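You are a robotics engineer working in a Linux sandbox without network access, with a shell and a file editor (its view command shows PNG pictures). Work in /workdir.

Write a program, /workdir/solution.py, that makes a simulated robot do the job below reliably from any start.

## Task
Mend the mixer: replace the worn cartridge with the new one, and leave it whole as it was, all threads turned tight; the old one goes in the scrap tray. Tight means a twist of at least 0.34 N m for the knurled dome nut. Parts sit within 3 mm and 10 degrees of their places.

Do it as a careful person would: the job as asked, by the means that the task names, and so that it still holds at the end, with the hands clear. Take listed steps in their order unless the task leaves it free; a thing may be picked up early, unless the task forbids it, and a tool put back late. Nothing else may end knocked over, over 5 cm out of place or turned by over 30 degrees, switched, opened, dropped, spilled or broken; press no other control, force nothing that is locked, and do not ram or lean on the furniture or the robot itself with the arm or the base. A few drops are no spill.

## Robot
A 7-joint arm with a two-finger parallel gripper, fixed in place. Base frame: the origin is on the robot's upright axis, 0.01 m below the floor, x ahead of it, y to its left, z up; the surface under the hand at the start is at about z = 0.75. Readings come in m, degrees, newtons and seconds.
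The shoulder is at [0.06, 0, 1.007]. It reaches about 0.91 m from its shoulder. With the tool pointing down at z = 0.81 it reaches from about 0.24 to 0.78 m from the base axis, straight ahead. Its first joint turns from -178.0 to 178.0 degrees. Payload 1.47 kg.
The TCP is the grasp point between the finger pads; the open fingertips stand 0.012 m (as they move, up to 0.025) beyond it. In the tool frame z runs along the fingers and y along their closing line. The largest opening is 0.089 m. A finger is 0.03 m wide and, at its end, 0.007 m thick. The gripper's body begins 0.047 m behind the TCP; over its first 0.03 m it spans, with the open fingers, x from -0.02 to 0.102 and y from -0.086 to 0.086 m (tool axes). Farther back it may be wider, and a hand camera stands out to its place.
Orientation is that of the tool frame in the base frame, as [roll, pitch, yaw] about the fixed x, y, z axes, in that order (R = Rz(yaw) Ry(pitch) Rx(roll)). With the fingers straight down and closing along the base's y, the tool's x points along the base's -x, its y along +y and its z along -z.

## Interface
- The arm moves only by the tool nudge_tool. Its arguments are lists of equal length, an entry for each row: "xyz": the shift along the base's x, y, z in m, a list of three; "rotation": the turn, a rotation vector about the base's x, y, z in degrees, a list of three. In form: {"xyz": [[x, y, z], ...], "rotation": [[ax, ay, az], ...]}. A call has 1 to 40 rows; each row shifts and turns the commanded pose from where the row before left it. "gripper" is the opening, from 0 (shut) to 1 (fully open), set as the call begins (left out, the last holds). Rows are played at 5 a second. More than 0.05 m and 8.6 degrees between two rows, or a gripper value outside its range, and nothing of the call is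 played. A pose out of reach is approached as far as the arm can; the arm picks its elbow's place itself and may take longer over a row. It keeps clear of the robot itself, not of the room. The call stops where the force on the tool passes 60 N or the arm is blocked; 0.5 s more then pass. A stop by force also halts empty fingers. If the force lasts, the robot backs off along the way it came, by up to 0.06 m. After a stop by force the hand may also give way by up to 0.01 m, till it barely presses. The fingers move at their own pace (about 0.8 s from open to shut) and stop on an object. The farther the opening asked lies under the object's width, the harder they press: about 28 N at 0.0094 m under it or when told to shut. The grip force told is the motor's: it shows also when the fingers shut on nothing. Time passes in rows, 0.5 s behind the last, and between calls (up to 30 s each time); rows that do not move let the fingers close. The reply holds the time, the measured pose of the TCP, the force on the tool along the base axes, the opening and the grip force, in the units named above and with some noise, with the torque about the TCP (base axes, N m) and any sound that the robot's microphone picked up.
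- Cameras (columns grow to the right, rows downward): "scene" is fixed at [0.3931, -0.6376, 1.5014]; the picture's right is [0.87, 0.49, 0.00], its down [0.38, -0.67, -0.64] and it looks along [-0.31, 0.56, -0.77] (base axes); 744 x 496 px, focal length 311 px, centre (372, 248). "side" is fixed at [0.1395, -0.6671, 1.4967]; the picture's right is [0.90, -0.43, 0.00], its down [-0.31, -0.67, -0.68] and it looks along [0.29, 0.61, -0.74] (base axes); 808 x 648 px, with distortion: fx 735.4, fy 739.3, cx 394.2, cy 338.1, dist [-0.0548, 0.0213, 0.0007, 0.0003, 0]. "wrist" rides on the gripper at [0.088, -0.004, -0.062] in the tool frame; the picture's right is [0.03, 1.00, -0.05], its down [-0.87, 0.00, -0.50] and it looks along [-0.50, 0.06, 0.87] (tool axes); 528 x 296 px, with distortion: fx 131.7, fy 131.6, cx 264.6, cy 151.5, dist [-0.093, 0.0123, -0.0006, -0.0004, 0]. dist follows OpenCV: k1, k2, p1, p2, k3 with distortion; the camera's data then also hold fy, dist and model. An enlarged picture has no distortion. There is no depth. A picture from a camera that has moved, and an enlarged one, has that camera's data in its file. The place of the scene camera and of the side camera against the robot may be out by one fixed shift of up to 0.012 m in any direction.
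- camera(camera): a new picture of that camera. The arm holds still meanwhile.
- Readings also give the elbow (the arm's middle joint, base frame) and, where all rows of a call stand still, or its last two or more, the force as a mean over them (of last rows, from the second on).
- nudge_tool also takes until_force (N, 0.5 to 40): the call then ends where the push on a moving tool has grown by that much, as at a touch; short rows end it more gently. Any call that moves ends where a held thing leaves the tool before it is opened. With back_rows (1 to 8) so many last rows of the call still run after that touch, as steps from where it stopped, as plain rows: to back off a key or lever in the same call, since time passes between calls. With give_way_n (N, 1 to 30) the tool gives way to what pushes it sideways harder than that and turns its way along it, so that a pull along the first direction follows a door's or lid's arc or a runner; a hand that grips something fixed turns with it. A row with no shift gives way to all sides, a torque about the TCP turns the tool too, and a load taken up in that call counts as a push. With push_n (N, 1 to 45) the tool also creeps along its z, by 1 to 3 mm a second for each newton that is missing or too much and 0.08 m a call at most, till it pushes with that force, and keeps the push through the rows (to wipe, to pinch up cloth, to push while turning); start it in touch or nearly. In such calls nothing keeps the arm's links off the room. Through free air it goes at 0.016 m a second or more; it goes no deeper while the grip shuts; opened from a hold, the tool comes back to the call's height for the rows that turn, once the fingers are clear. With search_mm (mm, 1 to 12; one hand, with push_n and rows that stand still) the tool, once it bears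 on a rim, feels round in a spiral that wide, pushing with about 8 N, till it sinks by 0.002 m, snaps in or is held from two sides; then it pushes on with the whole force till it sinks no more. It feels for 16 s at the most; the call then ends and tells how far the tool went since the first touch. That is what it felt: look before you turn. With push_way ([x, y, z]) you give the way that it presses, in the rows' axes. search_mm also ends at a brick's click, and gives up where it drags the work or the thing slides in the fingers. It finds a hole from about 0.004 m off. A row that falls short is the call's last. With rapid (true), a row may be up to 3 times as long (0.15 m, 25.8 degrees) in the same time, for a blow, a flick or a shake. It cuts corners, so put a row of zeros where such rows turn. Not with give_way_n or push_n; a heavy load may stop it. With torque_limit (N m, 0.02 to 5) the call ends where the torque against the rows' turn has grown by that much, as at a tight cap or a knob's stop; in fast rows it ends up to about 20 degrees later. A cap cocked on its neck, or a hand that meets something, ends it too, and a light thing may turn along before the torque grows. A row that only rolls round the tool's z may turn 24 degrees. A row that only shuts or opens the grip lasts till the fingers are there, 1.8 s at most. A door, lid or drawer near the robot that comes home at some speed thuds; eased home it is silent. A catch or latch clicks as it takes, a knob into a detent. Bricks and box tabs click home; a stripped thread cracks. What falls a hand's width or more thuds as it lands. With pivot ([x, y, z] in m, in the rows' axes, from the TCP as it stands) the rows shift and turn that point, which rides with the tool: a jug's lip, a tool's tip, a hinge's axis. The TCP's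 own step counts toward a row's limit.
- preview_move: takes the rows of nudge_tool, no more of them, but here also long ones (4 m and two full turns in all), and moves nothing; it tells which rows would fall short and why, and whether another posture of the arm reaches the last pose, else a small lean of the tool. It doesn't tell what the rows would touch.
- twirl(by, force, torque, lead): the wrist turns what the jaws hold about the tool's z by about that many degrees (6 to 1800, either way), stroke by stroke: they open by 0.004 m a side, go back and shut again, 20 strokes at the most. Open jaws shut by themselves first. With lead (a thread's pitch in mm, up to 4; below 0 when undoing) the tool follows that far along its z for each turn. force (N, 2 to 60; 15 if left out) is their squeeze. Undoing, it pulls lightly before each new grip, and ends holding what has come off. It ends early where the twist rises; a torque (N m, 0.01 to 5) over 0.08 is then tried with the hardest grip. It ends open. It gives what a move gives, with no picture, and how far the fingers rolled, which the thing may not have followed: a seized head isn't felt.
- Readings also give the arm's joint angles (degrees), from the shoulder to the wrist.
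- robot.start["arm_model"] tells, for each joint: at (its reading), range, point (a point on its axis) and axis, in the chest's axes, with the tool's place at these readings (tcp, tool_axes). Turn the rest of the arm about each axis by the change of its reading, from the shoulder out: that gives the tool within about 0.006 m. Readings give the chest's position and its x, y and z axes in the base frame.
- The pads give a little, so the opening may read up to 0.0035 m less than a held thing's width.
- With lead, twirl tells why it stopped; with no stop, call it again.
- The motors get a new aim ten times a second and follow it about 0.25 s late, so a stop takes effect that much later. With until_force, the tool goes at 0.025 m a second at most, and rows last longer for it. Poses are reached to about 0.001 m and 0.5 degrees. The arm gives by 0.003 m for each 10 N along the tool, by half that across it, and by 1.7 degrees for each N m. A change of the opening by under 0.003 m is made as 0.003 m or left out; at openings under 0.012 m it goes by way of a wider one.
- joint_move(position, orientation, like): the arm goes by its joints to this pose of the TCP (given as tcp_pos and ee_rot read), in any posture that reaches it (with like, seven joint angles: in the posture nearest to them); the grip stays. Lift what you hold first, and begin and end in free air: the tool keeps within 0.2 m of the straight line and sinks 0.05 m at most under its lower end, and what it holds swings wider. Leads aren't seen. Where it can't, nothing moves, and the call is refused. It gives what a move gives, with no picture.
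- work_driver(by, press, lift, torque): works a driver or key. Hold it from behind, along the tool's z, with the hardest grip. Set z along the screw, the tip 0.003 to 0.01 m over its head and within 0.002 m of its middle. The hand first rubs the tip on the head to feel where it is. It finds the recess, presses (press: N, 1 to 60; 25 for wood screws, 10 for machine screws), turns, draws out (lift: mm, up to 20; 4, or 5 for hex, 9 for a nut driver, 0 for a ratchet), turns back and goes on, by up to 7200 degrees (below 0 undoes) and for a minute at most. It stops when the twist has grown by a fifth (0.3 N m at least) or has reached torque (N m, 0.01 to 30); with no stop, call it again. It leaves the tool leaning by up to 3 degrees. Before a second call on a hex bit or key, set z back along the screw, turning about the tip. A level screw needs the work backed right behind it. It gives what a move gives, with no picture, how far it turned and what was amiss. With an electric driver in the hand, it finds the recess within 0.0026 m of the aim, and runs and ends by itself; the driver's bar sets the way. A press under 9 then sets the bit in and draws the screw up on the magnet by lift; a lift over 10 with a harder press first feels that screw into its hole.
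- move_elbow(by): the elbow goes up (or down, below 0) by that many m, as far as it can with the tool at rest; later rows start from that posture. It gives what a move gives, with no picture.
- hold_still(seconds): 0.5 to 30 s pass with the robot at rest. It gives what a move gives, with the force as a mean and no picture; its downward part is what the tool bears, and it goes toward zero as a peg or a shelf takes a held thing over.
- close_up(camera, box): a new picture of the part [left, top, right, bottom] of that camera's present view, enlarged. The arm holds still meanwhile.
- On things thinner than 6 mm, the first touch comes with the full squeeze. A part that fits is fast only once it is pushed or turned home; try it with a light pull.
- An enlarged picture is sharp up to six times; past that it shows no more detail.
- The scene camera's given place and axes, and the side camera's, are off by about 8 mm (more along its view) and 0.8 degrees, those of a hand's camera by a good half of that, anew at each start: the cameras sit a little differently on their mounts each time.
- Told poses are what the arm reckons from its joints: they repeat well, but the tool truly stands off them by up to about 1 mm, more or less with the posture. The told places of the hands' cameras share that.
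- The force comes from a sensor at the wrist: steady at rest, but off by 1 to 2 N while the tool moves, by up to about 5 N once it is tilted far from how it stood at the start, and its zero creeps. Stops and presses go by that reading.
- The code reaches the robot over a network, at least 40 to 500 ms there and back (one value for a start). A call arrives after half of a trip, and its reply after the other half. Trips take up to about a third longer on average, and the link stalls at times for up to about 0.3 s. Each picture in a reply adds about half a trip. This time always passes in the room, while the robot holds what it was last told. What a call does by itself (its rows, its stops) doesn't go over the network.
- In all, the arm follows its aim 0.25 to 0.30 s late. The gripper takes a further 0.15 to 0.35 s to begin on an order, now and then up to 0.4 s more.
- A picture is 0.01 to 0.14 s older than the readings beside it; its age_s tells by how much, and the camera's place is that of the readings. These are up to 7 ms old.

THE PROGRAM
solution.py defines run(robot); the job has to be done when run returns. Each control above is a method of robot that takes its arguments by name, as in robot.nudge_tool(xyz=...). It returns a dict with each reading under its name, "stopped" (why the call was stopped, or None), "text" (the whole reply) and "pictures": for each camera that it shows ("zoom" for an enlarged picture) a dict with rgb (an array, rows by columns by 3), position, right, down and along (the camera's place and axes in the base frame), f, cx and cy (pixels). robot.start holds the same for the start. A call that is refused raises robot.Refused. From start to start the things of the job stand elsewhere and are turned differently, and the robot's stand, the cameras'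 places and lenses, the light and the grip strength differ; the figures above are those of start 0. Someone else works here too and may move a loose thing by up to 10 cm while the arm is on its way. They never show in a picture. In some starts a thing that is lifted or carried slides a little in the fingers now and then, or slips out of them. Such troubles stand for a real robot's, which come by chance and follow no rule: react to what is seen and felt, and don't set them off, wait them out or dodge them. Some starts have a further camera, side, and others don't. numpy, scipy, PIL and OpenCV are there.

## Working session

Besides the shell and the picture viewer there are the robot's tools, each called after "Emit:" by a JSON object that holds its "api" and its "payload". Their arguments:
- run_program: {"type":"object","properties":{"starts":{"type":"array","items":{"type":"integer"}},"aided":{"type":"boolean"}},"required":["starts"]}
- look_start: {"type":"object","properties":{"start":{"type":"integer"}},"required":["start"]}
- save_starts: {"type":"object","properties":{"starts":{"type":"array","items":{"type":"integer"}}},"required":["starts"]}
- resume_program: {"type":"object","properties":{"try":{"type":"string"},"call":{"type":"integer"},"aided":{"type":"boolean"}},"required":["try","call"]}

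Start 0 reads:
t: 0.0
tcp_pos: [0.388, -0.0561, 1.1093]
ee_rot: [179.9, -0.1, -180.0]
contact_force: [-0.1, -0.1, -0.1]
wrist_torque: [0.01, -0.01, 0.0]
finger_gap: 0.0888
grip_force: 0.1
joint angles: [-96.4, -58.1, 45.4, 115.5, 39.5, 108.2, 126.2]
elbow: [0.123, 0.2241, 1.193]
chest position: [0.0, 0.0001, 1.007]
chest axes: [[1.0, 0.0002, 0.0], [-0.0002, 1.0, 0.0], [0.0, 0.0, 1.0]]
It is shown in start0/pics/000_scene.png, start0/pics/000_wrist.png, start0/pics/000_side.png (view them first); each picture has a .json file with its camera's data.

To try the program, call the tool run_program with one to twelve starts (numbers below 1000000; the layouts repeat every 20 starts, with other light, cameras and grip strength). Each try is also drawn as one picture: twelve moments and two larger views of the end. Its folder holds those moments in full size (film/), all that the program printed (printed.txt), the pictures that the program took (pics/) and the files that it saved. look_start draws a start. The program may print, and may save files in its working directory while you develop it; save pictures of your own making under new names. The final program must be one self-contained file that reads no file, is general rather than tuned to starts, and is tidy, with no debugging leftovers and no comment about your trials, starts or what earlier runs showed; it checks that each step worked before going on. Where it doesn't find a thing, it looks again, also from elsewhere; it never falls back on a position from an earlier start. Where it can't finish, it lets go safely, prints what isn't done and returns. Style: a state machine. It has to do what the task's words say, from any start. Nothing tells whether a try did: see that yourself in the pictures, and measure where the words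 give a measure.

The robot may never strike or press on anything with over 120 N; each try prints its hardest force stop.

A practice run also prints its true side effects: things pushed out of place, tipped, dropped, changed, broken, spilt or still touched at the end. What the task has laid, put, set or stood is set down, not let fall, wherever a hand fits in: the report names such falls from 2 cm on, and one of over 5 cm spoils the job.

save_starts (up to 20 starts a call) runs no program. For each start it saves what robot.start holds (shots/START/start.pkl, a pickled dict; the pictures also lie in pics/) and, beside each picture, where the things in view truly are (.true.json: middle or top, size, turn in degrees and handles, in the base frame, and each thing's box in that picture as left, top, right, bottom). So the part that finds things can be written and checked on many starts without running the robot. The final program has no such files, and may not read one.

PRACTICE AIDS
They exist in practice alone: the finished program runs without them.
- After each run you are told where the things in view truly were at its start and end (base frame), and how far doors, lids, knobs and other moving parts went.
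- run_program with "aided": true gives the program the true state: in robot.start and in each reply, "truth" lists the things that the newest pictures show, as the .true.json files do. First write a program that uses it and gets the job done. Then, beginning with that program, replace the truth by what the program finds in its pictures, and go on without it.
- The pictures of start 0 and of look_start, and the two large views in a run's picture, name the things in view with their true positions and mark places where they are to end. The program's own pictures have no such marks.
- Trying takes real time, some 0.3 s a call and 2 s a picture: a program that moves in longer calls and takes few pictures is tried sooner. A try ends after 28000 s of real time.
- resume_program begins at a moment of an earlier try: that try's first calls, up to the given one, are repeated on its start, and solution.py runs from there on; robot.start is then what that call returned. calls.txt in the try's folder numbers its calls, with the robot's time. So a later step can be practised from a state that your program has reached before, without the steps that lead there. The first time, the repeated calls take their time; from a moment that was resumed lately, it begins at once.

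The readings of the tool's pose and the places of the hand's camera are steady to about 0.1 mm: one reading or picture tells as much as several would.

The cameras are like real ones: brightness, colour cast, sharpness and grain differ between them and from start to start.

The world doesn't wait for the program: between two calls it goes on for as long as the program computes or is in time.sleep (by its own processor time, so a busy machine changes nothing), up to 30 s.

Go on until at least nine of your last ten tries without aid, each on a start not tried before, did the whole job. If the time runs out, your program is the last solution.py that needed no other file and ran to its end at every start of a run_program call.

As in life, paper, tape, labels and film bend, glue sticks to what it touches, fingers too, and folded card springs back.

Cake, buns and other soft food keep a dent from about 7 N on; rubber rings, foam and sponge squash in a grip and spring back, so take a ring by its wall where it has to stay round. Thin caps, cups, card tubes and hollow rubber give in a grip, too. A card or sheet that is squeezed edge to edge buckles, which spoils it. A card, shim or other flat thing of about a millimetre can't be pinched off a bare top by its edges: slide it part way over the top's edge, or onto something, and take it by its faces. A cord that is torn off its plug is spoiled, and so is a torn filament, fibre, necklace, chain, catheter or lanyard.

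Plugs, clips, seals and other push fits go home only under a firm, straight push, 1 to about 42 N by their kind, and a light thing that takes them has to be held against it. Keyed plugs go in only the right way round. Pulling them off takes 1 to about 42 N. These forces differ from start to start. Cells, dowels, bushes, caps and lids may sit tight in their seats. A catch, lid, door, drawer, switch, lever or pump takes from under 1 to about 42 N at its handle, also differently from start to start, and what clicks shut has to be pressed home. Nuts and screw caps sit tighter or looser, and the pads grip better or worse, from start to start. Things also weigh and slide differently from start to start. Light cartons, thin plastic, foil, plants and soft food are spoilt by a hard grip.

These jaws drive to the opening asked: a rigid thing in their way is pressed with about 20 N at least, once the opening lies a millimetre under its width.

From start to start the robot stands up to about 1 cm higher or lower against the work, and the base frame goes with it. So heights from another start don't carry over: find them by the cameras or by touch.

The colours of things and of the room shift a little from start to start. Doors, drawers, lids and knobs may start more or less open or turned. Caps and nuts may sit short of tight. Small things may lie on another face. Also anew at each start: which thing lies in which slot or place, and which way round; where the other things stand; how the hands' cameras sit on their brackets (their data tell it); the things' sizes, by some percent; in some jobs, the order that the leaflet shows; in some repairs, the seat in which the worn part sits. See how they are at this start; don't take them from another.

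```bash
cd /workdir; ls -laR . | head -50; cat start0/pics/*.json; nproc; free -g; python3 -V
```

```text
.:
total 16
drwxr-xr-x  4 agent agent 4096 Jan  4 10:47 .
drwxr-xr-x 22 root  root  4096 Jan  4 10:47 ..
drwxr-xr-x  2 agent agent 4096 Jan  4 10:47 pics
drwxr-xr-x  3 agent agent 4096 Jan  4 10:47 start0

./pics:
total 8
drwxr-xr-x 2 agent agent 4096 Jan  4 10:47 .
drwxr-xr-x 4 agent agent 4096 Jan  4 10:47 ..

./start0:
total 12
drwxr-xr-x 3 agent agent 4096 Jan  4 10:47 .
drwxr-xr-x 4 agent agent 4096 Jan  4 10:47 ..
drwxr-xr-x 2 agent agent 4096 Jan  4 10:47 pics

./start0/pics:
total 1548
drwxr-xr-x 2 agent agent   4096 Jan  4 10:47 .
drwxr-xr-x 3 agent agent   4096 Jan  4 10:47 ..
-rw-r--r-- 1 agent agent    196 Jan  1  1970 000_scene.json
-rw-r--r-- 1 agent agent 593979 Jan  1  1970 000_scene.png
-rw-r--r-- 1 agent agent    276 Jan  1  1970 000_side.json
-rw-r--r-- 1 agent agent 723192 Jan  1  1970 000_side.png
-rw-r--r-- 1 agent agent    277 Jan  1  1970 000_wrist.json
-rw-r--r-- 1 agent agent 237726 Jan  1  1970 000_wrist.png
{"position": [0.3931, -0.6376, 1.5014], "right": [0.8737, 0.4864, 0.0], "down": [0.3757, -0.6748, -0.6352], "along": [-0.309, 0.555, -0.7724], "f": 311.0, "cx": 372.0, "cy": 248.0, "age_s": 0.078}{"position": [0.1395, -0.6671, 1.4967], "right": [0.9049, -0.4257, 0.0], "down": [-0.3138, -0.667, -0.6758], "along": [0.2877, 0.6115, -0.7371], "f": 735.4, "cx": 394.2, "cy": 338.1, "fy": 739.3, "dist": [-0.0548, 0.0213, 0.0007, 0.0003, 0], "model": "radial", "age_s": 0.098}{"position": [0.3009, -0.0612, 1.171], "right": [-0.0281, 0.9984, 0.0487], "down": [0.8674, 0.0002, 0.4977], "along": [0.4969, 0.0562, -0.8661], "f": 131.7, "cx": 264.6, "cy": 151.5, "fy": 131.6, "dist": [-0.093, 0.0123, -0.0006, -0.0004, 0], "model": "radial", "age_s": 0.028}2
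               total        used        free      shared  buff/cache   available
Mem:               3           0           3           0           0           3
Swap:              0           0           0
Python 3.13.15
```

View /workdir/start0/pics/000_scene.png

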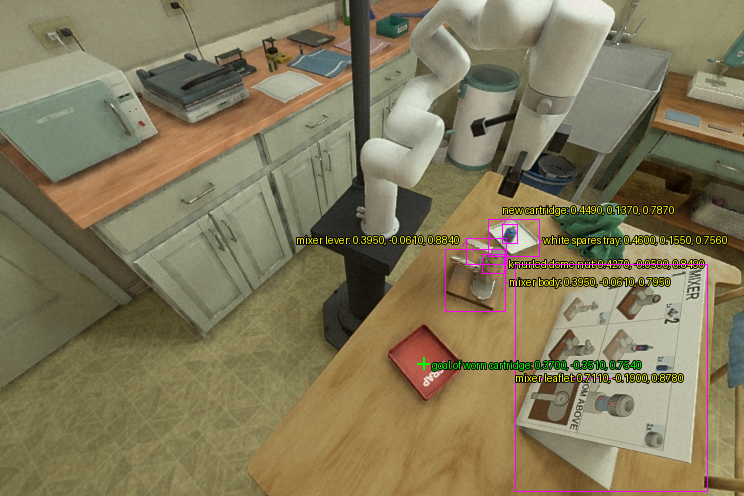

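View /workdir/start0/pics/000_wrist.png

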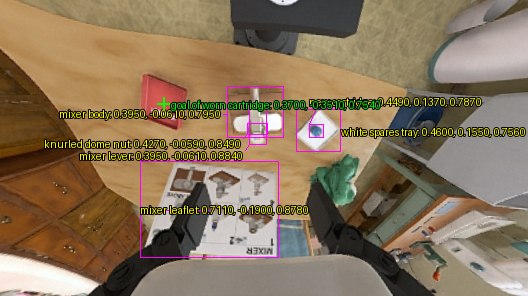

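View /workdir/start0/pics/000_side.png

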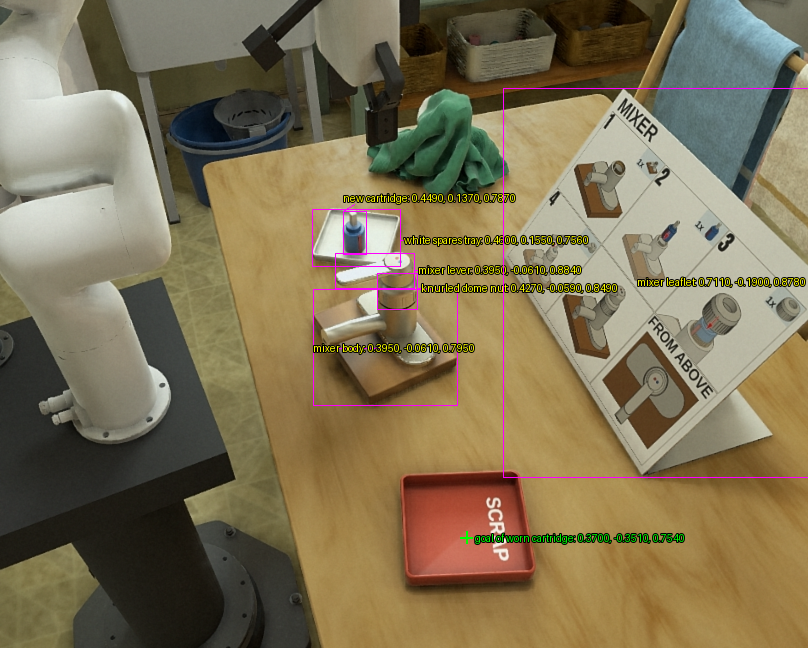

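Emit:
{"api": "save_starts", "payload": {"starts": [0,1,2,3,4,5,6,7,8,9,10,11,12,13,14,15,16,17,18,19]}}

```text
shots/0: start.pkl, pics/000_scene.true.json, pics/000_wrist.true.json, pics/000_side.true.json
shots/1: start.pkl, pics/000_scene.true.json, pics/000_wrist.true.json, pics/000_side.true.json
shots/2: start.pkl, pics/000_scene.true.json, pics/000_wrist.true.json, pics/000_side.true.json
shots/3: start.pkl, pics/000_scene.true.json, pics/000_wrist.true.json, pics/000_side.true.json
shots/4: start.pkl, pics/000_scene.true.json, pics/000_wrist.true.json, pics/000_side.true.json
shots/5: start.pkl, pics/000_scene.true.json, pics/000_wrist.true.json, pics/000_side.true.json
shots/6: start.pkl, pics/000_scene.true.json, pics/000_wrist.true.json, pics/000_side.true.json
shots/7: start.pkl, pics/000_scene.true.json, pics/000_wrist.true.json, pics/000_side.true.json
shots/8: start.pkl, pics/000_scene.true.json, pics/000_wrist.true.json, pics/000_side.true.json
shots/9: start.pkl, pics/000_scene.true.json, pics/000_wrist.true.json, pics/000_side.true.json
shots/10: start.pkl, pics/000_scene.true.json, pics/000_wrist.true.json, pics/000_side.true.json
shots/11: start.pkl, pics/000_scene.true.json, pics/000_wrist.true.json, pics/000_side.true.json
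shots/12: start.pkl, pics/000_scene.true.json, pics/000_wrist.true.json, pics/000_side.true.json
shots/13: start.pkl, pics/000_scene.true.json, pics/000_wrist.true.json, pics/000_side.true.json
shots/14: start.pkl, pics/000_scene.true.json, pics/000_wrist.true.json, pics/000_side.true.json
shots/15: start.pkl, pics/000_scene.true.json, pics/000_wrist.true.json, pics/000_side.true.json
shots/16: start.pkl, pics/000_scene.true.json, pics/000_wrist.true.json, pics/000_side.true.json
shots/17: start.pkl, pics/000_scene.true.json, pics/000_wrist.true.json, pics/000_side.true.json
shots/18: start.pkl, pics/000_scene.true.json, pics/000_wrist.true.json, pics/000_side.true.json
shots/19: start.pkl, pics/000_scene.true.json, pics/000_wrist.true.json, pics/000_side.true.json
```

```bash
cd /workdir; ls -R shots | head -30; cat shots/0/pics/*side*.true.json; pip list 2>/dev/null
```

```text
shots:
0
1
10
11
12
13
14
15
16
17
18
19
2
3
4
5
6
7
8
9

shots/0:
pics
start.pkl

shots/0/pics:
000_scene.json
000_scene.png
000_scene.true.json
{"time_s": 0.0, "things": [{"name": "mixer body", "centre": [0.395, -0.061, 0.795], "size": [0.165, 0.151, 0.09], "yaw": -86.0, "tilt": 0, "foot_top_z": [0.75, 0.84], "box": [313, 289, 457, 405]}, {"name": "new cartridge", "centre": [0.449, 0.137, 0.787], "size": [0.034, 0.036, 0.066], "yaw": 7.0, "tilt": 0, "foot_top_z": [0.754, 0.82], "box": [343, 211, 366, 254]}, {"name": "knurled dome nut", "centre": [0.427, -0.059, 0.849], "size": [0.051, 0.051, 0.031], "yaw": -109.0, "tilt": 0, "foot_top_z": [0.834, 0.865], "box": [377, 273, 417, 309]}, {"name": "mixer lever", "centre": [0.395, -0.061, 0.884], "size": [0.041, 0.104, 0.035], "yaw": -86.0, "tilt": 0, "foot_top_z": [0.866, 0.901], "box": [335, 253, 414, 288]}, {"name": "fct scrap", "top": [0.37, -0.351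, 0.754], "size": [0.118, 0.13], "yaw": -113.0}, {"name": "white spares tray", "centre": [0.46, 0.155, 0.756], "size": [0.117, 0.117, 0.013], "yaw": -126.0, "tilt": 0, "foot_top_z": [0.75, 0.762], "box": [312, 209, 400, 266]}, {"name": "mixer leaflet", "centre": [0.711, -0.19, 0.878], "size": [0.406, 0.186, 0.257], "yaw": -97.0, "tilt": 0, "foot_top_z": [0.75, 1.006], "box": [503, 88, 821, 477]}]}
```

```bash
cd /workdir; cat > dump.py <<'E'
import pickle,json,glob,sys
import numpy as np
for s in range(20):
    d=pickle.load(open(f'shots/{s}/start.pkl','rb'))
    if s==0:
        for k,v in d.items():
            if k!='pictures': print(k,v)
        print({k:{a:(b.shape if a=='rgb' else b) for a,b in v.items()} for k,v in d['pictures'].items()})
    print('---',s,d['tcp_pos'],d['ee_rot'],d.get('joint angles'),d.get('chest position'),[(k,v['rgb'].shape,v['f'],np.round(v['position'],2).tolist()) for k,v in d['pictures'].items()])
    T={}
    for f in glob.glob(f'shots/{s}/pics/*.true.json'):
        for t in json.load(open(f))['things']: T[t['name']]=t
    for n,t in sorted(T.items()): print('   ',n,{k:v for k,v in t.items() if k not in('name','box')})
E
python3 dump.py; python3 -c "
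import cv2,scipy,numpy;print(cv2.__version__,scipy.__version__,numpy.__version__)
import pkgutil;print([m.name for m in pkgutil.iter_modules() if 'site-packages' in str(m.module_finder)])"; which gcc g++ cc
```

```text
stopped None
text t: 0.0
tcp_pos: [0.388, -0.0561, 1.1093]
ee_rot: [179.9, -0.1, -180.0]
contact_force: [-0.1, -0.1, -0.1]
wrist_torque: [0.01, -0.01, 0.0]
finger_gap: 0.0888
grip_force: 0.1
joint angles: [-96.4, -58.1, 45.4, 115.5, 39.5, 108.2, 126.2]
elbow: [0.123, 0.2241, 1.193]
chest position: [0.0, 0.0001, 1.007]
chest axes: [[1.0, 0.0002, 0.0], [-0.0002, 1.0, 0.0], [0.0, 0.0, 1.0]]
t 0.0
tcp_pos [0.388, -0.0561, 1.1093]
ee_rot [179.9, -0.1, -180.0]
contact_force [-0.1, -0.1, -0.1]
wrist_torque [0.01, -0.01, 0.0]
finger_gap 0.0888
grip_force 0.1
joint angles [-96.4, -58.1, 45.4, 115.5, 39.5, 108.2, 126.2]
elbow [0.123, 0.2241, 1.193]
chest position [0.0, 0.0001, 1.007]
chest axes [[1.0, 0.0002, 0.0], [-0.0002, 1.0, 0.0], [0.0, 0.0, 1.0]]
arm_model {'at': [-96.41, -58.14, 45.4, 115.49, 39.51, 108.23, 126.17], 'range': [[-175.0, 175.0], [-116.0, 118.0], [-175.0, 175.0], [-3.0, 181.0], [-175.0, 175.0], [-95.0, 178.0], [-175.0, 175.0]], 'point': [[0.06, 0.0, 0.0], [0.06, 0.0, 0.0], [0.0878, 0.2473, 0.1546], [0.1228, 0.2238, 0.186], [0.3436, 0.0051, 0.3494], [0.3436, 0.0051, 0.3494], [0.3883, -0.0562, 0.2523]], 'axis': [[0.0, 0.0, 1.0], [0.9937, -0.1117, 0.0], [0.0949, 0.8441, 0.5278], [0.7398, 0.295, -0.6048], [0.5605, -0.7674, 0.3113], [0.8076, 0.5897, -0.0002], [-0.0011, 0.0011, -1.0]], 'slides': [False, False, False, False, False, False, False], 'tcp': [0.3881, -0.056, 0.1025], 'tool_axes': [[-1.0, 0.0006, 0.0011], [0.0006, 1.0, 0.0011], [-0.0011, 0.0011, -1.0]]}
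{'scene': {'position': array([ 0.3931, -0.6376,  1.5014]), 'right': array([0.8737, 0.4864, 0.    ]), 'down': array([ 0.3757, -0.6748, -0.6352]), 'along': array([-0.309 ,  0.555 , -0.7724]), 'f': 311.0, 'cx': 372.0, 'cy': 248.0, 'age_s': 0.078, 'rgb': (496, 744, 3)}, 'wrist': {'position': array([ 0.3009, -0.0612,  1.171 ]), 'right': array([-0.0281,  0.9984,  0.0487]), 'down': array([8.674e-01, 2.000e-04, 4.977e-01]), 'along': array([ 0.4969,  0.0562, -0.8661]), 'f': 131.7, 'cx': 264.6, 'cy': 151.5, 'fy': 131.6, 'dist': array([-0.093 ,  0.0123, -0.0006, -0.0004,  0.    ]), 'model': 'radial', 'age_s': 0.028, 'rgb': (296, 528, 3)}, 'side': {'position': array([ 0.1395, -0.6671,  1.4967]), 'right': array([ 0.9049, -0.4257,  0.    ]), 'down': array([-0.3138, -0.667 , -0.6758]), 'along': array([ 0.2877,  0.6115, -0.7371]), 'f': 735.4, 'cx': 394.2, 'cy': 338.1, 'fy': 739.3, 'dist': array([-0.0548,  0.0213,  0.0007,  0.0003,  0.    ]), 'model': 'radial', 'age_s': 0.098, 'rgb': (648, 808, 3)}}
--- 0 [0.388, -0.0561, 1.1093] [179.9, -0.1, -180.0] [-96.4, -58.1, 45.4, 115.5, 39.5, 108.2, 126.2] [0.0, 0.0001, 1.007] [('scene', (496, 744, 3), 311.0, [0.39, -0.64, 1.5]), ('wrist', (296, 528, 3), 131.7, [0.3, -0.06, 1.17]), ('side', (648, 808, 3), 735.4, [0.14, -0.67, 1.5])]
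    fct scrap {'top': [0.37, -0.351, 0.754], 'size': [0.118, 0.13], 'yaw': -113.0}
    knurled dome nut {'centre': [0.427, -0.059, 0.849], 'size': [0.051, 0.051, 0.031], 'yaw': -109.0, 'tilt': 0, 'foot_top_z': [0.834, 0.865]}
    mixer body {'centre': [0.395, -0.061, 0.795], 'size': [0.165, 0.151, 0.09], 'yaw': -86.0, 'tilt': 0, 'foot_top_z': [0.75, 0.84]}
    mixer leaflet {'centre': [0.711, -0.19, 0.878], 'size': [0.406, 0.186, 0.257], 'yaw': -97.0, 'tilt': 0, 'foot_top_z': [0.75, 1.006]}
    mixer lever {'centre': [0.395, -0.061, 0.884], 'size': [0.041, 0.104, 0.035], 'yaw': -86.0, 'tilt': 0, 'foot_top_z': [0.866, 0.901]}
    new cartridge {'centre': [0.449, 0.137, 0.787], 'size': [0.034, 0.036, 0.066], 'yaw': 7.0, 'tilt': 0, 'foot_top_z': [0.754, 0.82]}
    white spares tray {'centre': [0.46, 0.155, 0.756], 'size': [0.117, 0.117, 0.013], 'yaw': -126.0, 'tilt': 0, 'foot_top_z': [0.75, 0.762]}
--- 1 [0.3206, -0.3753, 1.1477] [180.0, 0.0, -180.0] [-54.1, -1.9, -1.1, 89.3, -0.1, 92.6, 124.8] [0.0, -0.0001, 1.007] [('scene', (496, 744, 3), 314.2, [0.39, 0.49, 1.5]), ('wrist', (296, 528, 3), 164.3, [0.23, -0.37, 1.21]), ('side', (648, 808, 3), 705.0, [0.05, 0.44, 1.41])]
    fct scrap {'top': [0.424, -0.403, 0.744], 'size': [0.12, 0.123], 'yaw': -70.0}
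    knurled dome nut {'centre': [0.479, -0.078, 0.847], 'size': [0.054, 0.054, 0.033], 'yaw': -121.0, 'tilt': 0, 'foot_top_z': [0.831, 0.863]}
    mixer body {'centre': [0.447, -0.091, 0.789], 'size': [0.176, 0.161, 0.096], 'yaw': -68.0, 'tilt': 0, 'foot_top_z': [0.741, 0.837]}
    mixer lever {'centre': [0.447, -0.09, 0.884], 'size': [0.044, 0.111, 0.037], 'yaw': -68.0, 'tilt': 0, 'foot_top_z': [0.865, 0.902]}
    new cartridge {'centre': [0.408, 0.158, 0.78], 'size': [0.036, 0.039, 0.07], 'yaw': -97.0, 'tilt': 0, 'foot_top_z': [0.744, 0.815]}
    scrap tray {'centre': [0.424, -0.403, 0.751], 'size': [0.126, 0.129, 0.021], 'yaw': -70.0, 'tilt': 0, 'foot_top_z': [0.741, 0.761]}
--- 2 [0.362, 0.047, 1.1327] [-179.9, -0.1, -179.9] [79.5, -49.4, -38.4, 116.1, -29.2, 104.6, -135.8] [0.0001, 0.0001, 1.0069] [('scene', (496, 744, 3), 346.8, [0.23, 0.64, 1.5]), ('wrist', (296, 528, 3), 176.2, [0.27, 0.04, 1.19]), ('side', (648, 808, 3), 626.7, [0.68, -0.58, 1.42])]
    fct scrap {'top': [0.636, -0.151, 0.74], 'size': [0.107, 0.128], 'yaw': -62.0}
    knurled dome nut {'centre': [0.464, 0.208, 0.839], 'size': [0.053, 0.053, 0.032], 'yaw': -44.0, 'tilt': 0, 'foot_top_z': [0.823, 0.855]}
    mixer body {'centre': [0.441, 0.184, 0.783], 'size': [0.173, 0.158, 0.095], 'yaw': -44.0, 'tilt': 0, 'foot_top_z': [0.736, 0.83]}
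    mixer lever {'centre': [0.441, 0.184, 0.876], 'size': [0.043, 0.109, 0.036], 'yaw': -44.0, 'tilt': 0, 'foot_top_z': [0.858, 0.894]}
    new cartridge {'centre': [0.357, 0.388, 0.775], 'size': [0.036, 0.038, 0.069], 'yaw': 101.0, 'tilt': 0, 'foot_top_z': [0.74, 0.809]}
--- 3 [0.3599, -0.0596, 1.1393] [179.9, 0.1, -180.0] [-80.7, -48.1, 37.7, 114.9, 28.2, 104.7, 134.4] [-0.0, -0.0, 1.007] [('scene', (496, 744, 3), 311.4, [0.22, 0.48, 1.33]), ('wrist', (296, 528, 3), 185.5, [0.27, -0.06, 1.2]), ('side', (648, 808, 3), 702.8, [0.13, 0.51, 1.52])]
    fct scrap {'top': [0.502, -0.224, 0.74], 'size': [0.112, 0.128], 'yaw': -94.0}
    knurled dome nut {'centre': [0.406, 0.079, 0.836], 'size': [0.05, 0.05, 0.031], 'yaw': -63.0, 'tilt': 0, 'foot_top_z': [0.821, 0.851]}
    mixer body {'centre': [0.375, 0.074, 0.781], 'size': [0.165, 0.151, 0.09], 'yaw': -81.0, 'tilt': 0, 'foot_top_z': [0.736, 0.826]}
    mixer lever {'centre': [0.375, 0.074, 0.87], 'size': [0.041, 0.104, 0.035], 'yaw': -81.0, 'tilt': 0, 'foot_top_z': [0.853, 0.887]}
    new cartridge {'centre': [0.354, 0.287, 0.773], 'size': [0.034, 0.036, 0.066], 'yaw': 167.0, 'tilt': 0, 'foot_top_z': [0.74, 0.806]}
--- 4 [0.3766, 0.1734, 1.0385] [-179.8, 0.1, -179.8] [65.6, -27.2, -29.8, 127.2, -13.7, 77.2, -138.5] [0.0001, 0.0001, 1.007] [('scene', (496, 744, 3), 257.0, [0.07, -0.5, 1.49]), ('wrist', (296, 528, 3), 148.8, [0.28, 0.17, 1.1]), ('side', (648, 808, 3), 729.9, [0.09, -0.58, 1.63])]
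    fct scrap {'top': [0.452, -0.456, 0.741], 'size': [0.106, 0.123], 'yaw': -67.0}
    green t-shirt {'centre': [0.656, 0.262, 0.772], 'corners': [[0.768, 0.205, 0.739], [0.695, 0.347, 0.747], [0.547, 0.329, 0.74], [0.624, 0.166, 0.744]], 'top_z': 0.866, 'own_corners': [[0.576, 0.266, 0.74], [0.652, 0.284, 0.739], [0.675, 0.163, 0.738], [0.596, 0.334, 0.74]], 'lies_open': 0.17, 'neck': [0.75, 0.21, 0.739]}
    knurled dome nut {'centre': [0.518, -0.179, 0.837], 'size': [0.051, 0.051, 0.031], 'yaw': -67.0, 'tilt': 0, 'foot_top_z': [0.822, 0.853]}
    mixer body {'centre': [0.488, -0.191, 0.783], 'size': [0.168, 0.153, 0.092], 'yaw': -67.0, 'tilt': 0, 'foot_top_z': [0.737, 0.829]}
    mixer lever {'centre': [0.488, -0.191, 0.873], 'size': [0.041, 0.106, 0.035], 'yaw': -67.0, 'tilt': 0, 'foot_top_z': [0.856, 0.891]}
    new cartridge {'centre': [0.393, 0.121, 0.775], 'size': [0.035, 0.037, 0.067], 'yaw': 98.0, 'tilt': 0, 'foot_top_z': [0.741, 0.808]}
    white spares tray {'centre': [0.399, 0.111, 0.743], 'size': [0.115, 0.115, 0.012], 'yaw': -68.0, 'tilt': 0, 'foot_top_z': [0.737, 0.749]}
--- 5 [0.3881, -0.0311, 1.0858] [-180.0, 0.0, 180.0] [-91.0, -60.8, 46.1, 120.3, 40.9, 106.0, 129.4] [0.0, -0.0, 1.0069] [('scene', (496, 744, 3), 306.3, [0.05, 0.63, 1.34]), ('wrist', (296, 528, 3), 168.0, [0.3, -0.03, 1.15]), ('side', (648, 808, 3), 644.4, [0.64, -0.69, 1.44])]
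    fct scrap {'top': [0.668, -0.223, 0.749], 'size': [0.12, 0.124], 'yaw': -90.0}
    knurled dome nut {'centre': [0.455, 0.137, 0.846], 'size': [0.051, 0.051, 0.031], 'yaw': -109.0, 'tilt': 0, 'foot_top_z': [0.83, 0.861]}
    mixer body {'centre': [0.427, 0.122, 0.79], 'size': [0.167, 0.153, 0.092], 'yaw': -61.0, 'tilt': 0, 'foot_top_z': [0.745, 0.836]}
    mixer lever {'centre': [0.427, 0.122, 0.88], 'size': [0.041, 0.105, 0.035], 'yaw': -61.0, 'tilt': 0, 'foot_top_z': [0.863, 0.898]}
    new cartridge {'centre': [0.366, 0.319, 0.782], 'size': [0.034, 0.037, 0.067], 'yaw': -49.0, 'tilt': 0, 'foot_top_z': [0.748, 0.815]}
--- 6 [0.3872, 0.0552, 1.071] [179.9, 0.0, -179.9] [77.3, -47.7, -44.2, 124.5, -30.9, 93.1, -137.8] [0.0001, 0.0, 1.0069] [('scene', (496, 744, 3), 361.7, [0.23, 0.64, 1.51]), ('wrist', (296, 528, 3), 180.4, [0.3, 0.05, 1.13]), ('side', (648, 808, 3), 756.2, [-0.11, 0.36, 1.44])]
    fct scrap {'top': [0.608, -0.076, 0.754], 'size': [0.122, 0.128], 'yaw': -22.0}
    knurled dome nut {'centre': [0.523, 0.149, 0.855], 'size': [0.054, 0.054, 0.033], 'yaw': -50.0, 'tilt': 0, 'foot_top_z': [0.838, 0.871]}
    mixer body {'centre': [0.498, 0.127, 0.798], 'size': [0.176, 0.161, 0.096], 'yaw': -50.0, 'tilt': 0, 'foot_top_z': [0.75, 0.846]}
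    mixer lever {'centre': [0.498, 0.128, 0.893], 'size': [0.043, 0.111, 0.037], 'yaw': -50.0, 'tilt': 0, 'foot_top_z': [0.874, 0.911]}
    new cartridge {'centre': [0.309, 0.296, 0.789], 'size': [0.036, 0.039, 0.07], 'yaw': 168.0, 'tilt': 0, 'foot_top_z': [0.754, 0.824]}
    scrap tray {'centre': [0.608, -0.076, 0.761], 'size': [0.128, 0.135, 0.022], 'yaw': -22.0, 'tilt': 0, 'foot_top_z': [0.75, 0.772]}
    white spares tray {'centre': [0.295, 0.317, 0.756], 'size': [0.118, 0.118, 0.012], 'yaw': -101.0, 'tilt': 0, 'foot_top_z': [0.75, 0.761]}
--- 7 [0.0843, 0.4016, 1.1265] [179.9, 0.0, 179.9] [85.9, -13.7, 0.5, 105.1, 0.1, 88.5, -93.4] [-0.0001, 0.0, 1.007] [('scene', (496, 744, 3), 294.7, [0.39, 0.5, 1.5]), ('wrist', (296, 528, 3), 163.7, [-0.0, 0.4, 1.19]), ('side', (648, 808, 3), 651.0, [0.74, -0.12, 1.49])]
    fct scrap {'top': [0.507, 0.185, 0.739], 'size': [0.111, 0.124], 'yaw': -26.0}
    knurled dome nut {'centre': [0.384, 0.376, 0.843], 'size': [0.055, 0.055, 0.034], 'yaw': -7.0, 'tilt': 0, 'foot_top_z': [0.826, 0.86]}
    mixer body {'centre': [0.38, 0.341, 0.784], 'size': [0.181, 0.165, 0.099], 'yaw': -7.0, 'tilt': 0, 'foot_top_z': [0.735, 0.834]}
    mixer lever {'centre': [0.38, 0.342, 0.882], 'size': [0.045, 0.114, 0.038], 'yaw': -7.0, 'tilt': 0, 'foot_top_z': [0.863, 0.901]}
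    new cartridge {'centre': [0.136, 0.438, 0.775], 'size': [0.037, 0.04, 0.072], 'yaw': -80.0, 'tilt': 0, 'foot_top_z': [0.739, 0.811]}
    white spares tray {'centre': [0.151, 0.451, 0.741], 'size': [0.115, 0.115, 0.012], 'yaw': -21.0, 'tilt': 0, 'foot_top_z': [0.735, 0.747]}
--- 8 [0.4137, 0.2072, 1.0572] [-180.0, 0.0, 180.0] [65.6, -16.0, -30.6, 116.1, -8.2, 77.8, -142.3] [0.0, 0.0001, 1.0069] [('scene', (496, 744, 3), 344.5, [0.05, -0.48, 1.34]), ('wrist', (296, 528, 3), 172.9, [0.33, 0.21, 1.12]), ('side', (648, 808, 3), 729.4, [-0.1, 0.35, 1.36])]
    fct scrap {'top': [0.677, -0.094, 0.747], 'size': [0.108, 0.126], 'yaw': -71.0}
    knurled dome nut {'centre': [0.538, 0.112, 0.839], 'size': [0.049, 0.049, 0.03], 'yaw': 121.0, 'tilt': 0, 'foot_top_z': [0.825, 0.854]}
    mixer body {'centre': [0.518, 0.089, 0.787], 'size': [0.16, 0.146, 0.088], 'yaw': -41.0, 'tilt': 0, 'foot_top_z': [0.743, 0.831]}
    mixer leaflet {'centre': [0.739, 0.371, 0.867], 'size': [0.393, 0.18, 0.248], 'yaw': -48.0, 'tilt': 0, 'foot_top_z': [0.743, 0.991]}
    mixer lever {'centre': [0.518, 0.089, 0.873], 'size': [0.04, 0.101, 0.034], 'yaw': -41.0, 'tilt': 0, 'foot_top_z': [0.856, 0.89]}
    new cartridge {'centre': [0.38, 0.305, 0.779], 'size': [0.033, 0.035, 0.064], 'yaw': 66.0, 'tilt': 0, 'foot_top_z': [0.747, 0.811]}
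    white spares tray {'centre': [0.379, 0.333, 0.749], 'size': [0.117, 0.117, 0.011], 'yaw': -2.0, 'tilt': 0, 'foot_top_z': [0.743, 0.755]}
--- 9 [0.3912, -0.0226, 1.1152] [-180.0, 0.0, 179.9] [69.6, -47.8, -43.4, 116.1, -31.2, 100.9, -149.3] [-0.0, -0.0001, 1.007] [('scene', (496, 744, 3), 326.8, [0.06, 0.64, 1.49]), ('wrist', (296, 528, 3), 152.1, [0.31, -0.03, 1.17]), ('side', (648, 808, 3), 766.9, [-0.07, 0.48, 1.51])]
    fct scrap {'top': [0.628, 0.125, 0.735], 'size': [0.117, 0.121], 'yaw': -46.0}
    knurled dome nut {'centre': [0.478, 0.301, 0.834], 'size': [0.053, 0.053, 0.032], 'yaw': -73.0, 'tilt': 0, 'foot_top_z': [0.818, 0.85]}
    mixer body {'centre': [0.446, 0.291, 0.778], 'size': [0.173, 0.158, 0.095], 'yaw': -73.0, 'tilt': 0, 'foot_top_z': [0.731, 0.825]}
    mixer lever {'centre': [0.446, 0.291, 0.871], 'size': [0.043, 0.109, 0.036], 'yaw': -73.0, 'tilt': 0, 'foot_top_z': [0.853, 0.889]}
    new cartridge {'centre': [0.271, 0.421, 0.769], 'size': [0.036, 0.038, 0.069], 'yaw': -130.0, 'tilt': 0, 'foot_top_z': [0.735, 0.804]}
--- 10 [0.2692, -0.3626, 1.1371] [179.9, -0.1, -179.9] [-60.0, -10.0, 0.0, 99.7, 0.0, 90.4, 119.9] [-0.0001, 0.0001, 1.007] [('scene', (496, 744, 3), 324.0, [0.05, 0.48, 1.5]), ('wrist', (296, 528, 3), 143.3, [0.18, -0.37, 1.2]), ('side', (648, 808, 3), 731.8, [0.28, 0.37, 1.47])]
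    fct scrap {'top': [0.446, -0.478, 0.737], 'size': [0.108, 0.134], 'yaw': -98.0}
    knurled dome nut {'centre': [0.508, -0.271, 0.84], 'size': [0.055, 0.055, 0.033], 'yaw': -96.0, 'tilt': 0, 'foot_top_z': [0.823, 0.857]}
    mixer body {'centre': [0.473, -0.267, 0.782], 'size': [0.18, 0.164, 0.098], 'yaw': -96.0, 'tilt': 0, 'foot_top_z': [0.733, 0.831]}
    mixer lever {'centre': [0.473, -0.268, 0.879], 'size': [0.044, 0.113, 0.038], 'yaw': -96.0, 'tilt': 0, 'foot_top_z': [0.86, 0.897]}
    new cartridge {'centre': [0.444, 0.025, 0.772], 'size': [0.037, 0.039, 0.072], 'yaw': 0.0, 'tilt': 0, 'foot_top_z': [0.736, 0.808]}
--- 11 [0.3756, 0.1024, 1.1008] [-180.0, 0.1, -179.9] [60.5, -33.8, -29.7, 120.7, -16.0, 89.5, -144.8] [0.0, 0.0, 1.0071] [('scene', (496, 744, 3), 354.6, [0.06, 0.64, 1.33]), ('wrist', (296, 528, 3), 155.5, [0.29, 0.1, 1.16]), ('side', (648, 808, 3), 738.1, [0.67, -0.28, 1.44])]
    fct scrap {'top': [0.616, 0.177, 0.739], 'size': [0.116, 0.124], 'yaw': -52.0}
    knurled dome nut {'centre': [0.549, 0.417, 0.835], 'size': [0.051, 0.051, 0.031], 'yaw': 34.0, 'tilt': 0, 'foot_top_z': [0.82, 0.851]}
    mixer body {'centre': [0.533, 0.389, 0.781], 'size': [0.167, 0.153, 0.092], 'yaw': -30.0, 'tilt': 0, 'foot_top_z': [0.735, 0.827]}
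    mixer lever {'centre': [0.533, 0.389, 0.871], 'size': [0.041, 0.105, 0.035], 'yaw': -30.0, 'tilt': 0, 'foot_top_z': [0.853, 0.888]}
    new cartridge {'centre': [0.213, 0.493, 0.772], 'size': [0.034, 0.037, 0.067], 'yaw': -109.0, 'tilt': 0, 'foot_top_z': [0.739, 0.806]}
    scrap tray {'centre': [0.616, 0.177, 0.745], 'size': [0.122, 0.13, 0.021], 'yaw': -52.0, 'tilt': 0, 'foot_top_z': [0.735, 0.756]}
--- 12 [0.3891, 0.2508, 1.0478] [-179.9, 0.3, -179.9] [40.9, -12.8, -3.1, 117.2, -1.0, 75.5, -142.0] [-0.0, -0.0001, 1.0069] [('scene', (496, 744, 3), 285.8, [0.4, 0.49, 1.48]), ('wrist', (296, 528, 3), 154.0, [0.3, 0.25, 1.11]), ('side', (648, 808, 3), 819.0, [0.78, -0.48, 1.81])]
    fct scrap {'top': [0.674, 0.097, 0.74], 'size': [0.107, 0.132], 'yaw': -36.0}
    knurled dome nut {'centre': [0.504, 0.485, 0.835], 'size': [0.051, 0.051, 0.031], 'yaw': -51.0, 'tilt': 0, 'foot_top_z': [0.819, 0.85]}
    mixer body {'centre': [0.479, 0.465, 0.781], 'size': [0.167, 0.152, 0.091], 'yaw': -51.0, 'tilt': 0, 'foot_top_z': [0.735, 0.827]}
    mixer lever {'centre': [0.479, 0.465, 0.871], 'size': [0.041, 0.105, 0.035], 'yaw': -51.0, 'tilt': 0, 'foot_top_z': [0.853, 0.888]}
    new cartridge {'centre': [0.325, 0.428, 0.773], 'size': [0.034, 0.037, 0.067], 'yaw': 68.0, 'tilt': 0, 'foot_top_z': [0.739, 0.806]}
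    scrap tray {'centre': [0.674, 0.097, 0.747], 'size': [0.112, 0.139, 0.022], 'yaw': -36.0, 'tilt': 0, 'foot_top_z': [0.735, 0.758]}
    white spares tray {'centre': [0.308, 0.422, 0.741], 'size': [0.103, 0.103, 0.011], 'yaw': -36.0, 'tilt': 0, 'foot_top_z': [0.735, 0.747]}
--- 13 [0.066, 0.4104, 1.0754] [-180.0, 0.0, -180.0] [88.6, -13.3, 0.5, 113.1, 0.1, 80.2, -90.9] [0.0, -0.0001, 1.0071] [('scene', (496, 744, 3), 341.2, [0.06, 0.65, 1.5]), ('wrist', (296, 528, 3), 156.3, [-0.02, 0.41, 1.14]), ('side', (648, 808, 3), 734.4, [0.64, -0.33, 1.44])]
    fct scrap {'top': [0.64, 0.161, 0.745], 'size': [0.109, 0.129], 'yaw': -21.0}
    knurled dome nut {'centre': [0.468, 0.336, 0.845], 'size': [0.053, 0.053, 0.032], 'yaw': -33.0, 'tilt': 0, 'foot_top_z': [0.829, 0.861]}
    mixer body {'centre': [0.45, 0.308, 0.789], 'size': [0.173, 0.159, 0.095], 'yaw': -33.0, 'tilt': 0, 'foot_top_z': [0.741, 0.836]}
    mixer lever {'centre': [0.45, 0.308, 0.882], 'size': [0.043, 0.109, 0.036], 'yaw': -33.0, 'tilt': 0, 'foot_top_z': [0.864, 0.9]}
    new cartridge {'centre': [0.159, 0.509, 0.78], 'size': [0.036, 0.038, 0.069], 'yaw': -86.0, 'tilt': 0, 'foot_top_z': [0.746, 0.815]}
    white spares tray {'centre': [0.173, 0.522, 0.748], 'size': [0.11, 0.11, 0.013], 'yaw': -77.0, 'tilt': 0, 'foot_top_z': [0.741, 0.754]}
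--- 14 [0.3448, 0.4079, 1.1077] [-179.9, -0.1, 180.0] [54.6, 4.6, 0.4, 88.3, 0.0, 87.2, -124.9] [0.0001, -0.0, 1.0069] [('scene', (496, 744, 3), 335.9, [0.23, -0.48, 1.33]), ('wrist', (296, 528, 3), 171.3, [0.25, 0.4, 1.17]), ('side', (648, 808, 3), 802.9, [0.8, -0.38, 1.74])]
    fct scrap {'top': [0.601, 0.224, 0.739], 'size': [0.11, 0.124], 'yaw': -32.0}
    knurled dome nut {'centre': [0.509, 0.422, 0.83], 'size': [0.048, 0.048, 0.029], 'yaw': -77.0, 'tilt': 0, 'foot_top_z': [0.815, 0.844]}
    mixer body {'centre': [0.479, 0.415, 0.778], 'size': [0.159, 0.145, 0.087], 'yaw': -77.0, 'tilt': 0, 'foot_top_z': [0.735, 0.822]}
    mixer leaflet {'centre': [0.568, 0.623, 0.866], 'size': [0.414, 0.19, 0.262], 'yaw': -35.0, 'tilt': 0, 'foot_top_z': [0.735, 0.997]}
    mixer lever {'centre': [0.479, 0.415, 0.864], 'size': [0.039, 0.1, 0.033], 'yaw': -77.0, 'tilt': 0, 'foot_top_z': [0.847, 0.88]}
    new cartridge {'centre': [0.145, 0.551, 0.771], 'size': [0.033, 0.035, 0.063], 'yaw': -90.0, 'tilt': 0, 'foot_top_z': [0.739, 0.803]}
    white spares tray {'centre': [0.15, 0.566, 0.741], 'size': [0.118, 0.118, 0.012], 'yaw': -50.0, 'tilt': 0, 'foot_top_z': [0.735, 0.747]}
--- 15 [0.3431, 0.1316, 1.0707] [-179.9, 0.0, -180.0] [62.0, -37.5, -26.1, 128.9, -15.6, 85.8, -138.1] [-0.0, 0.0002, 1.0068] [('scene', (496, 744, 3), 324.2, [0.05, 0.64, 1.34]), ('wrist', (296, 528, 3), 164.8, [0.26, 0.13, 1.13]), ('side', (648, 808, 3), 827.2, [0.95, -0.57, 1.62])]
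    fct scrap {'top': [0.688, 0.108, 0.747], 'size': [0.121, 0.124], 'yaw': -55.0}
    knurled dome nut {'centre': [0.496, 0.371, 0.842], 'size': [0.051, 0.051, 0.031], 'yaw': -37.0, 'tilt': 0, 'foot_top_z': [0.827, 0.858]}
    mixer body {'centre': [0.477, 0.345, 0.788], 'size': [0.166, 0.152, 0.091], 'yaw': -37.0, 'tilt': 0, 'foot_top_z': [0.743, 0.834]}
    mixer lever {'centre': [0.477, 0.345, 0.878], 'size': [0.041, 0.105, 0.035], 'yaw': -37.0, 'tilt': 0, 'foot_top_z': [0.861, 0.895]}
    new cartridge {'centre': [0.256, 0.542, 0.78], 'size': [0.034, 0.037, 0.067], 'yaw': -163.0, 'tilt': 0, 'foot_top_z': [0.747, 0.813]}
--- 16 [0.1662, 0.318, 1.1482] [-180.0, 0.0, 180.0] [70.9, -25.2, 0.5, 111.4, 0.2, 93.9, -108.7] [0.0001, 0.0001, 1.0072] [('scene', (496, 744, 3), 337.3, [0.06, 0.63, 1.34]), ('wrist', (296, 528, 3), 131.7, [0.08, 0.32, 1.21]), ('side', (648, 808, 3), 694.0, [0.48, -0.52, 1.51])]
    fct scrap {'top': [0.668, -0.059, 0.744], 'size': [0.116, 0.115], 'yaw': -103.0}
    knurled dome nut {'centre': [0.606, 0.235, 0.842], 'size': [0.052, 0.052, 0.032], 'yaw': 25.0, 'tilt': 0, 'foot_top_z': [0.826, 0.858]}
    mixer body {'centre': [0.594, 0.204, 0.787], 'size': [0.17, 0.156, 0.093], 'yaw': -21.0, 'tilt': 0, 'foot_top_z': [0.74, 0.833]}
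    mixer lever {'centre': [0.594, 0.204, 0.878], 'size': [0.042, 0.107, 0.036], 'yaw': -21.0, 'tilt': 0, 'foot_top_z': [0.861, 0.896]}
    new cartridge {'centre': [0.359, 0.403, 0.778], 'size': [0.035, 0.037, 0.068], 'yaw': 126.0, 'tilt': 0, 'foot_top_z': [0.744, 0.812]}
--- 17 [0.3815, 0.0885, 1.0869] [-180.0, 0.0, 180.0] [67.4, -37.6, -36.0, 122.5, -21.0, 89.4, -142.3] [0.0, -0.0, 1.007] [('scene', (496, 744, 3), 375.2, [0.06, -0.63, 1.35]), ('wrist', (296, 528, 3), 217.1, [0.3, 0.09, 1.15]), ('side', (648, 808, 3), 819.0, [0.11, -0.59, 1.55])]
    fct scrap {'top': [0.532, -0.32, 0.751], 'size': [0.108, 0.131], 'yaw': -74.0}
    knurled dome nut {'centre': [0.438, -0.152, 0.851], 'size': [0.053, 0.053, 0.032], 'yaw': 43.0, 'tilt': 0, 'foot_top_z': [0.835, 0.867]}
    mixer body {'centre': [0.405, -0.156, 0.794], 'size': [0.173, 0.158, 0.094], 'yaw': -82.0, 'tilt': 0, 'foot_top_z': [0.747, 0.842]}
    mixer lever {'centre': [0.405, -0.156, 0.887], 'size': [0.043, 0.109, 0.036], 'yaw': -82.0, 'tilt': 0, 'foot_top_z': [0.869, 0.906]}
    new cartridge {'centre': [0.474, 0.215, 0.786], 'size': [0.036, 0.038, 0.069], 'yaw': -63.0, 'tilt': 0, 'foot_top_z': [0.751, 0.82]}
    white spares tray {'centre': [0.498, 0.22, 0.753], 'size': [0.104, 0.104, 0.012], 'yaw': -99.0, 'tilt': 0, 'foot_top_z': [0.747, 0.76]}
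--- 18 [0.3727, 0.2744, 1.0954] [-180.0, 0.0, 179.9] [44.5, -11.9, -2.8, 108.5, -0.6, 83.4, -138.1] [0.0, -0.0, 1.007] [('scene', (496, 744, 3), 345.3, [0.07, 0.5, 1.33]), ('wrist', (296, 528, 3), 152.9, [0.29, 0.28, 1.16]), ('side', (648, 808, 3), 827.2, [0.26, -0.86, 1.64])]
    fct scrap {'top': [0.593, -0.177, 0.737], 'size': [0.12, 0.133], 'yaw': -61.0}
    green t-shirt {'centre': [0.435, 0.55, 0.769], 'corners': [[0.559, 0.561, 0.735], [0.423, 0.642, 0.743], [0.307, 0.549, 0.736], [0.459, 0.451, 0.74]], 'top_z': 0.863, 'own_corners': [[0.365, 0.51, 0.737], [0.419, 0.566, 0.735], [0.503, 0.476, 0.734], [0.346, 0.579, 0.736]], 'lies_open': 0.17, 'neck': [0.542, 0.556, 0.735]}
    knurled dome nut {'centre': [0.477, 0.041, 0.837], 'size': [0.053, 0.053, 0.032], 'yaw': 153.0, 'tilt': 0, 'foot_top_z': [0.821, 0.853]}
    mixer body {'centre': [0.448, 0.025, 0.78], 'size': [0.172, 0.157, 0.094], 'yaw': -61.0, 'tilt': 0, 'foot_top_z': [0.733, 0.827]}
    mixer lever {'centre': [0.448, 0.025, 0.873], 'size': [0.042, 0.108, 0.036], 'yaw': -61.0, 'tilt': 0, 'foot_top_z': [0.855, 0.891]}
    new cartridge {'centre': [0.36, 0.257, 0.772], 'size': [0.035, 0.038, 0.069], 'yaw': 77.0, 'tilt': 0, 'foot_top_z': [0.738, 0.806]}
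    white spares tray {'centre': [0.335, 0.267, 0.74], 'size': [0.118, 0.118, 0.013], 'yaw': -85.0, 'tilt': 0, 'foot_top_z': [0.733, 0.746]}
--- 19 [0.3605, 0.2914, 1.1067] [180.0, 0.1, -180.0] [41.2, -11.3, 2.6, 106.0, 0.4, 85.1, -136.3] [0.0001, 0.0001, 1.0071] [('scene', (496, 744, 3), 338.0, [0.07, 0.65, 1.34]), ('wrist', (296, 528, 3), 161.1, [0.27, 0.29, 1.17]), ('side', (648, 808, 3), 697.7, [0.46, -0.55, 1.41])]
    fct scrap {'top': [0.624, -0.073, 0.75], 'size': [0.119, 0.125], 'yaw': -44.0}
    knurled dome nut {'centre': [0.541, 0.237, 0.844], 'size': [0.05, 0.05, 0.03], 'yaw': -38.0, 'tilt': 0, 'foot_top_z': [0.829, 0.859]}
    mixer body {'centre': [0.522, 0.212, 0.791], 'size': [0.164, 0.15, 0.09], 'yaw': -38.0, 'tilt': 0, 'foot_top_z': [0.746, 0.836]}
    mixer lever {'centre': [0.522, 0.213, 0.88], 'size': [0.041, 0.103, 0.034], 'yaw': -38.0, 'tilt': 0, 'foot_top_z': [0.862, 0.897]}
    new cartridge {'centre': [0.38, 0.416, 0.783], 'size': [0.034, 0.036, 0.066], 'yaw': -137.0, 'tilt': 0, 'foot_top_z': [0.751, 0.816]}
    white spares tray {'centre': [0.406, 0.428, 0.753], 'size': [0.119, 0.119, 0.013], 'yaw': -54.0, 'tilt': 0, 'foot_top_z': [0.746, 0.759]}
4.12.0 1.16.1 2.3.5
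['OpenGL', 'PIL', 'absl', 'etils', 'fsspec', 'glfw', 'importlib_resources', 'mujoco', 'numpy', 'scipy', 'typing_extensions', 'zipp']which: no gcc in (/usr/local/sbin:/usr/local/bin:/usr/sbin:/usr/bin:/sbin:/bin)
which: no g++ in (/usr/local/sbin:/usr/local/bin:/usr/sbin:/usr/bin:/sbin:/bin)
which: no cc in (/usr/local/sbin:/usr/local/bin:/usr/sbin:/usr/bin:/sbin:/bin)
```

```bash
cd /workdir; mkdir -p v; cat > mont.py <<'E'
import sys,cv2,numpy as np
def mont(files,out,cols=3,w=640,label=True):
    ims=[]
    for f in files:
        im=cv2.imread(f) if isinstance(f,str) else f
        h=int(im.shape[0]*w/im.shape[1])
        im=cv2.resize(im,(w,h),interpolation=cv2.INTER_AREA if w<im.shape[1] else cv2.INTER_CUBIC)
        if label and isinstance(f,str): cv2.putText(im,f[-34:],(3,14),0,0.45,(0,255,255),1)
        ims.append(im)
    H=max(i.shape[0] for i in ims)
    rows=(len(ims)+cols-1)//cols
    M=np.zeros((rows*H,cols*w,3),np.uint8)
    for k,i in enumerate(ims):
        M[k//cols*H:k//cols*H+i.shape[0],k%cols*w:k%cols*w+w]=i
    cv2.imwrite(out,M)
if __name__=='__main__':
    mont(sys.argv[4:],sys.argv[1],int(sys.argv[2]),int(sys.argv[3]))
E
python3 mont.py v/a.png 4 500 $(for i in $(seq 0 19); do echo shots/$i/pics/000_scene.png; done)
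python3 mont.py v/b.png 4 500 $(for i in $(seq 0 19); do echo shots/$i/pics/000_wrist.png; done)
```

```text
(no output)
```

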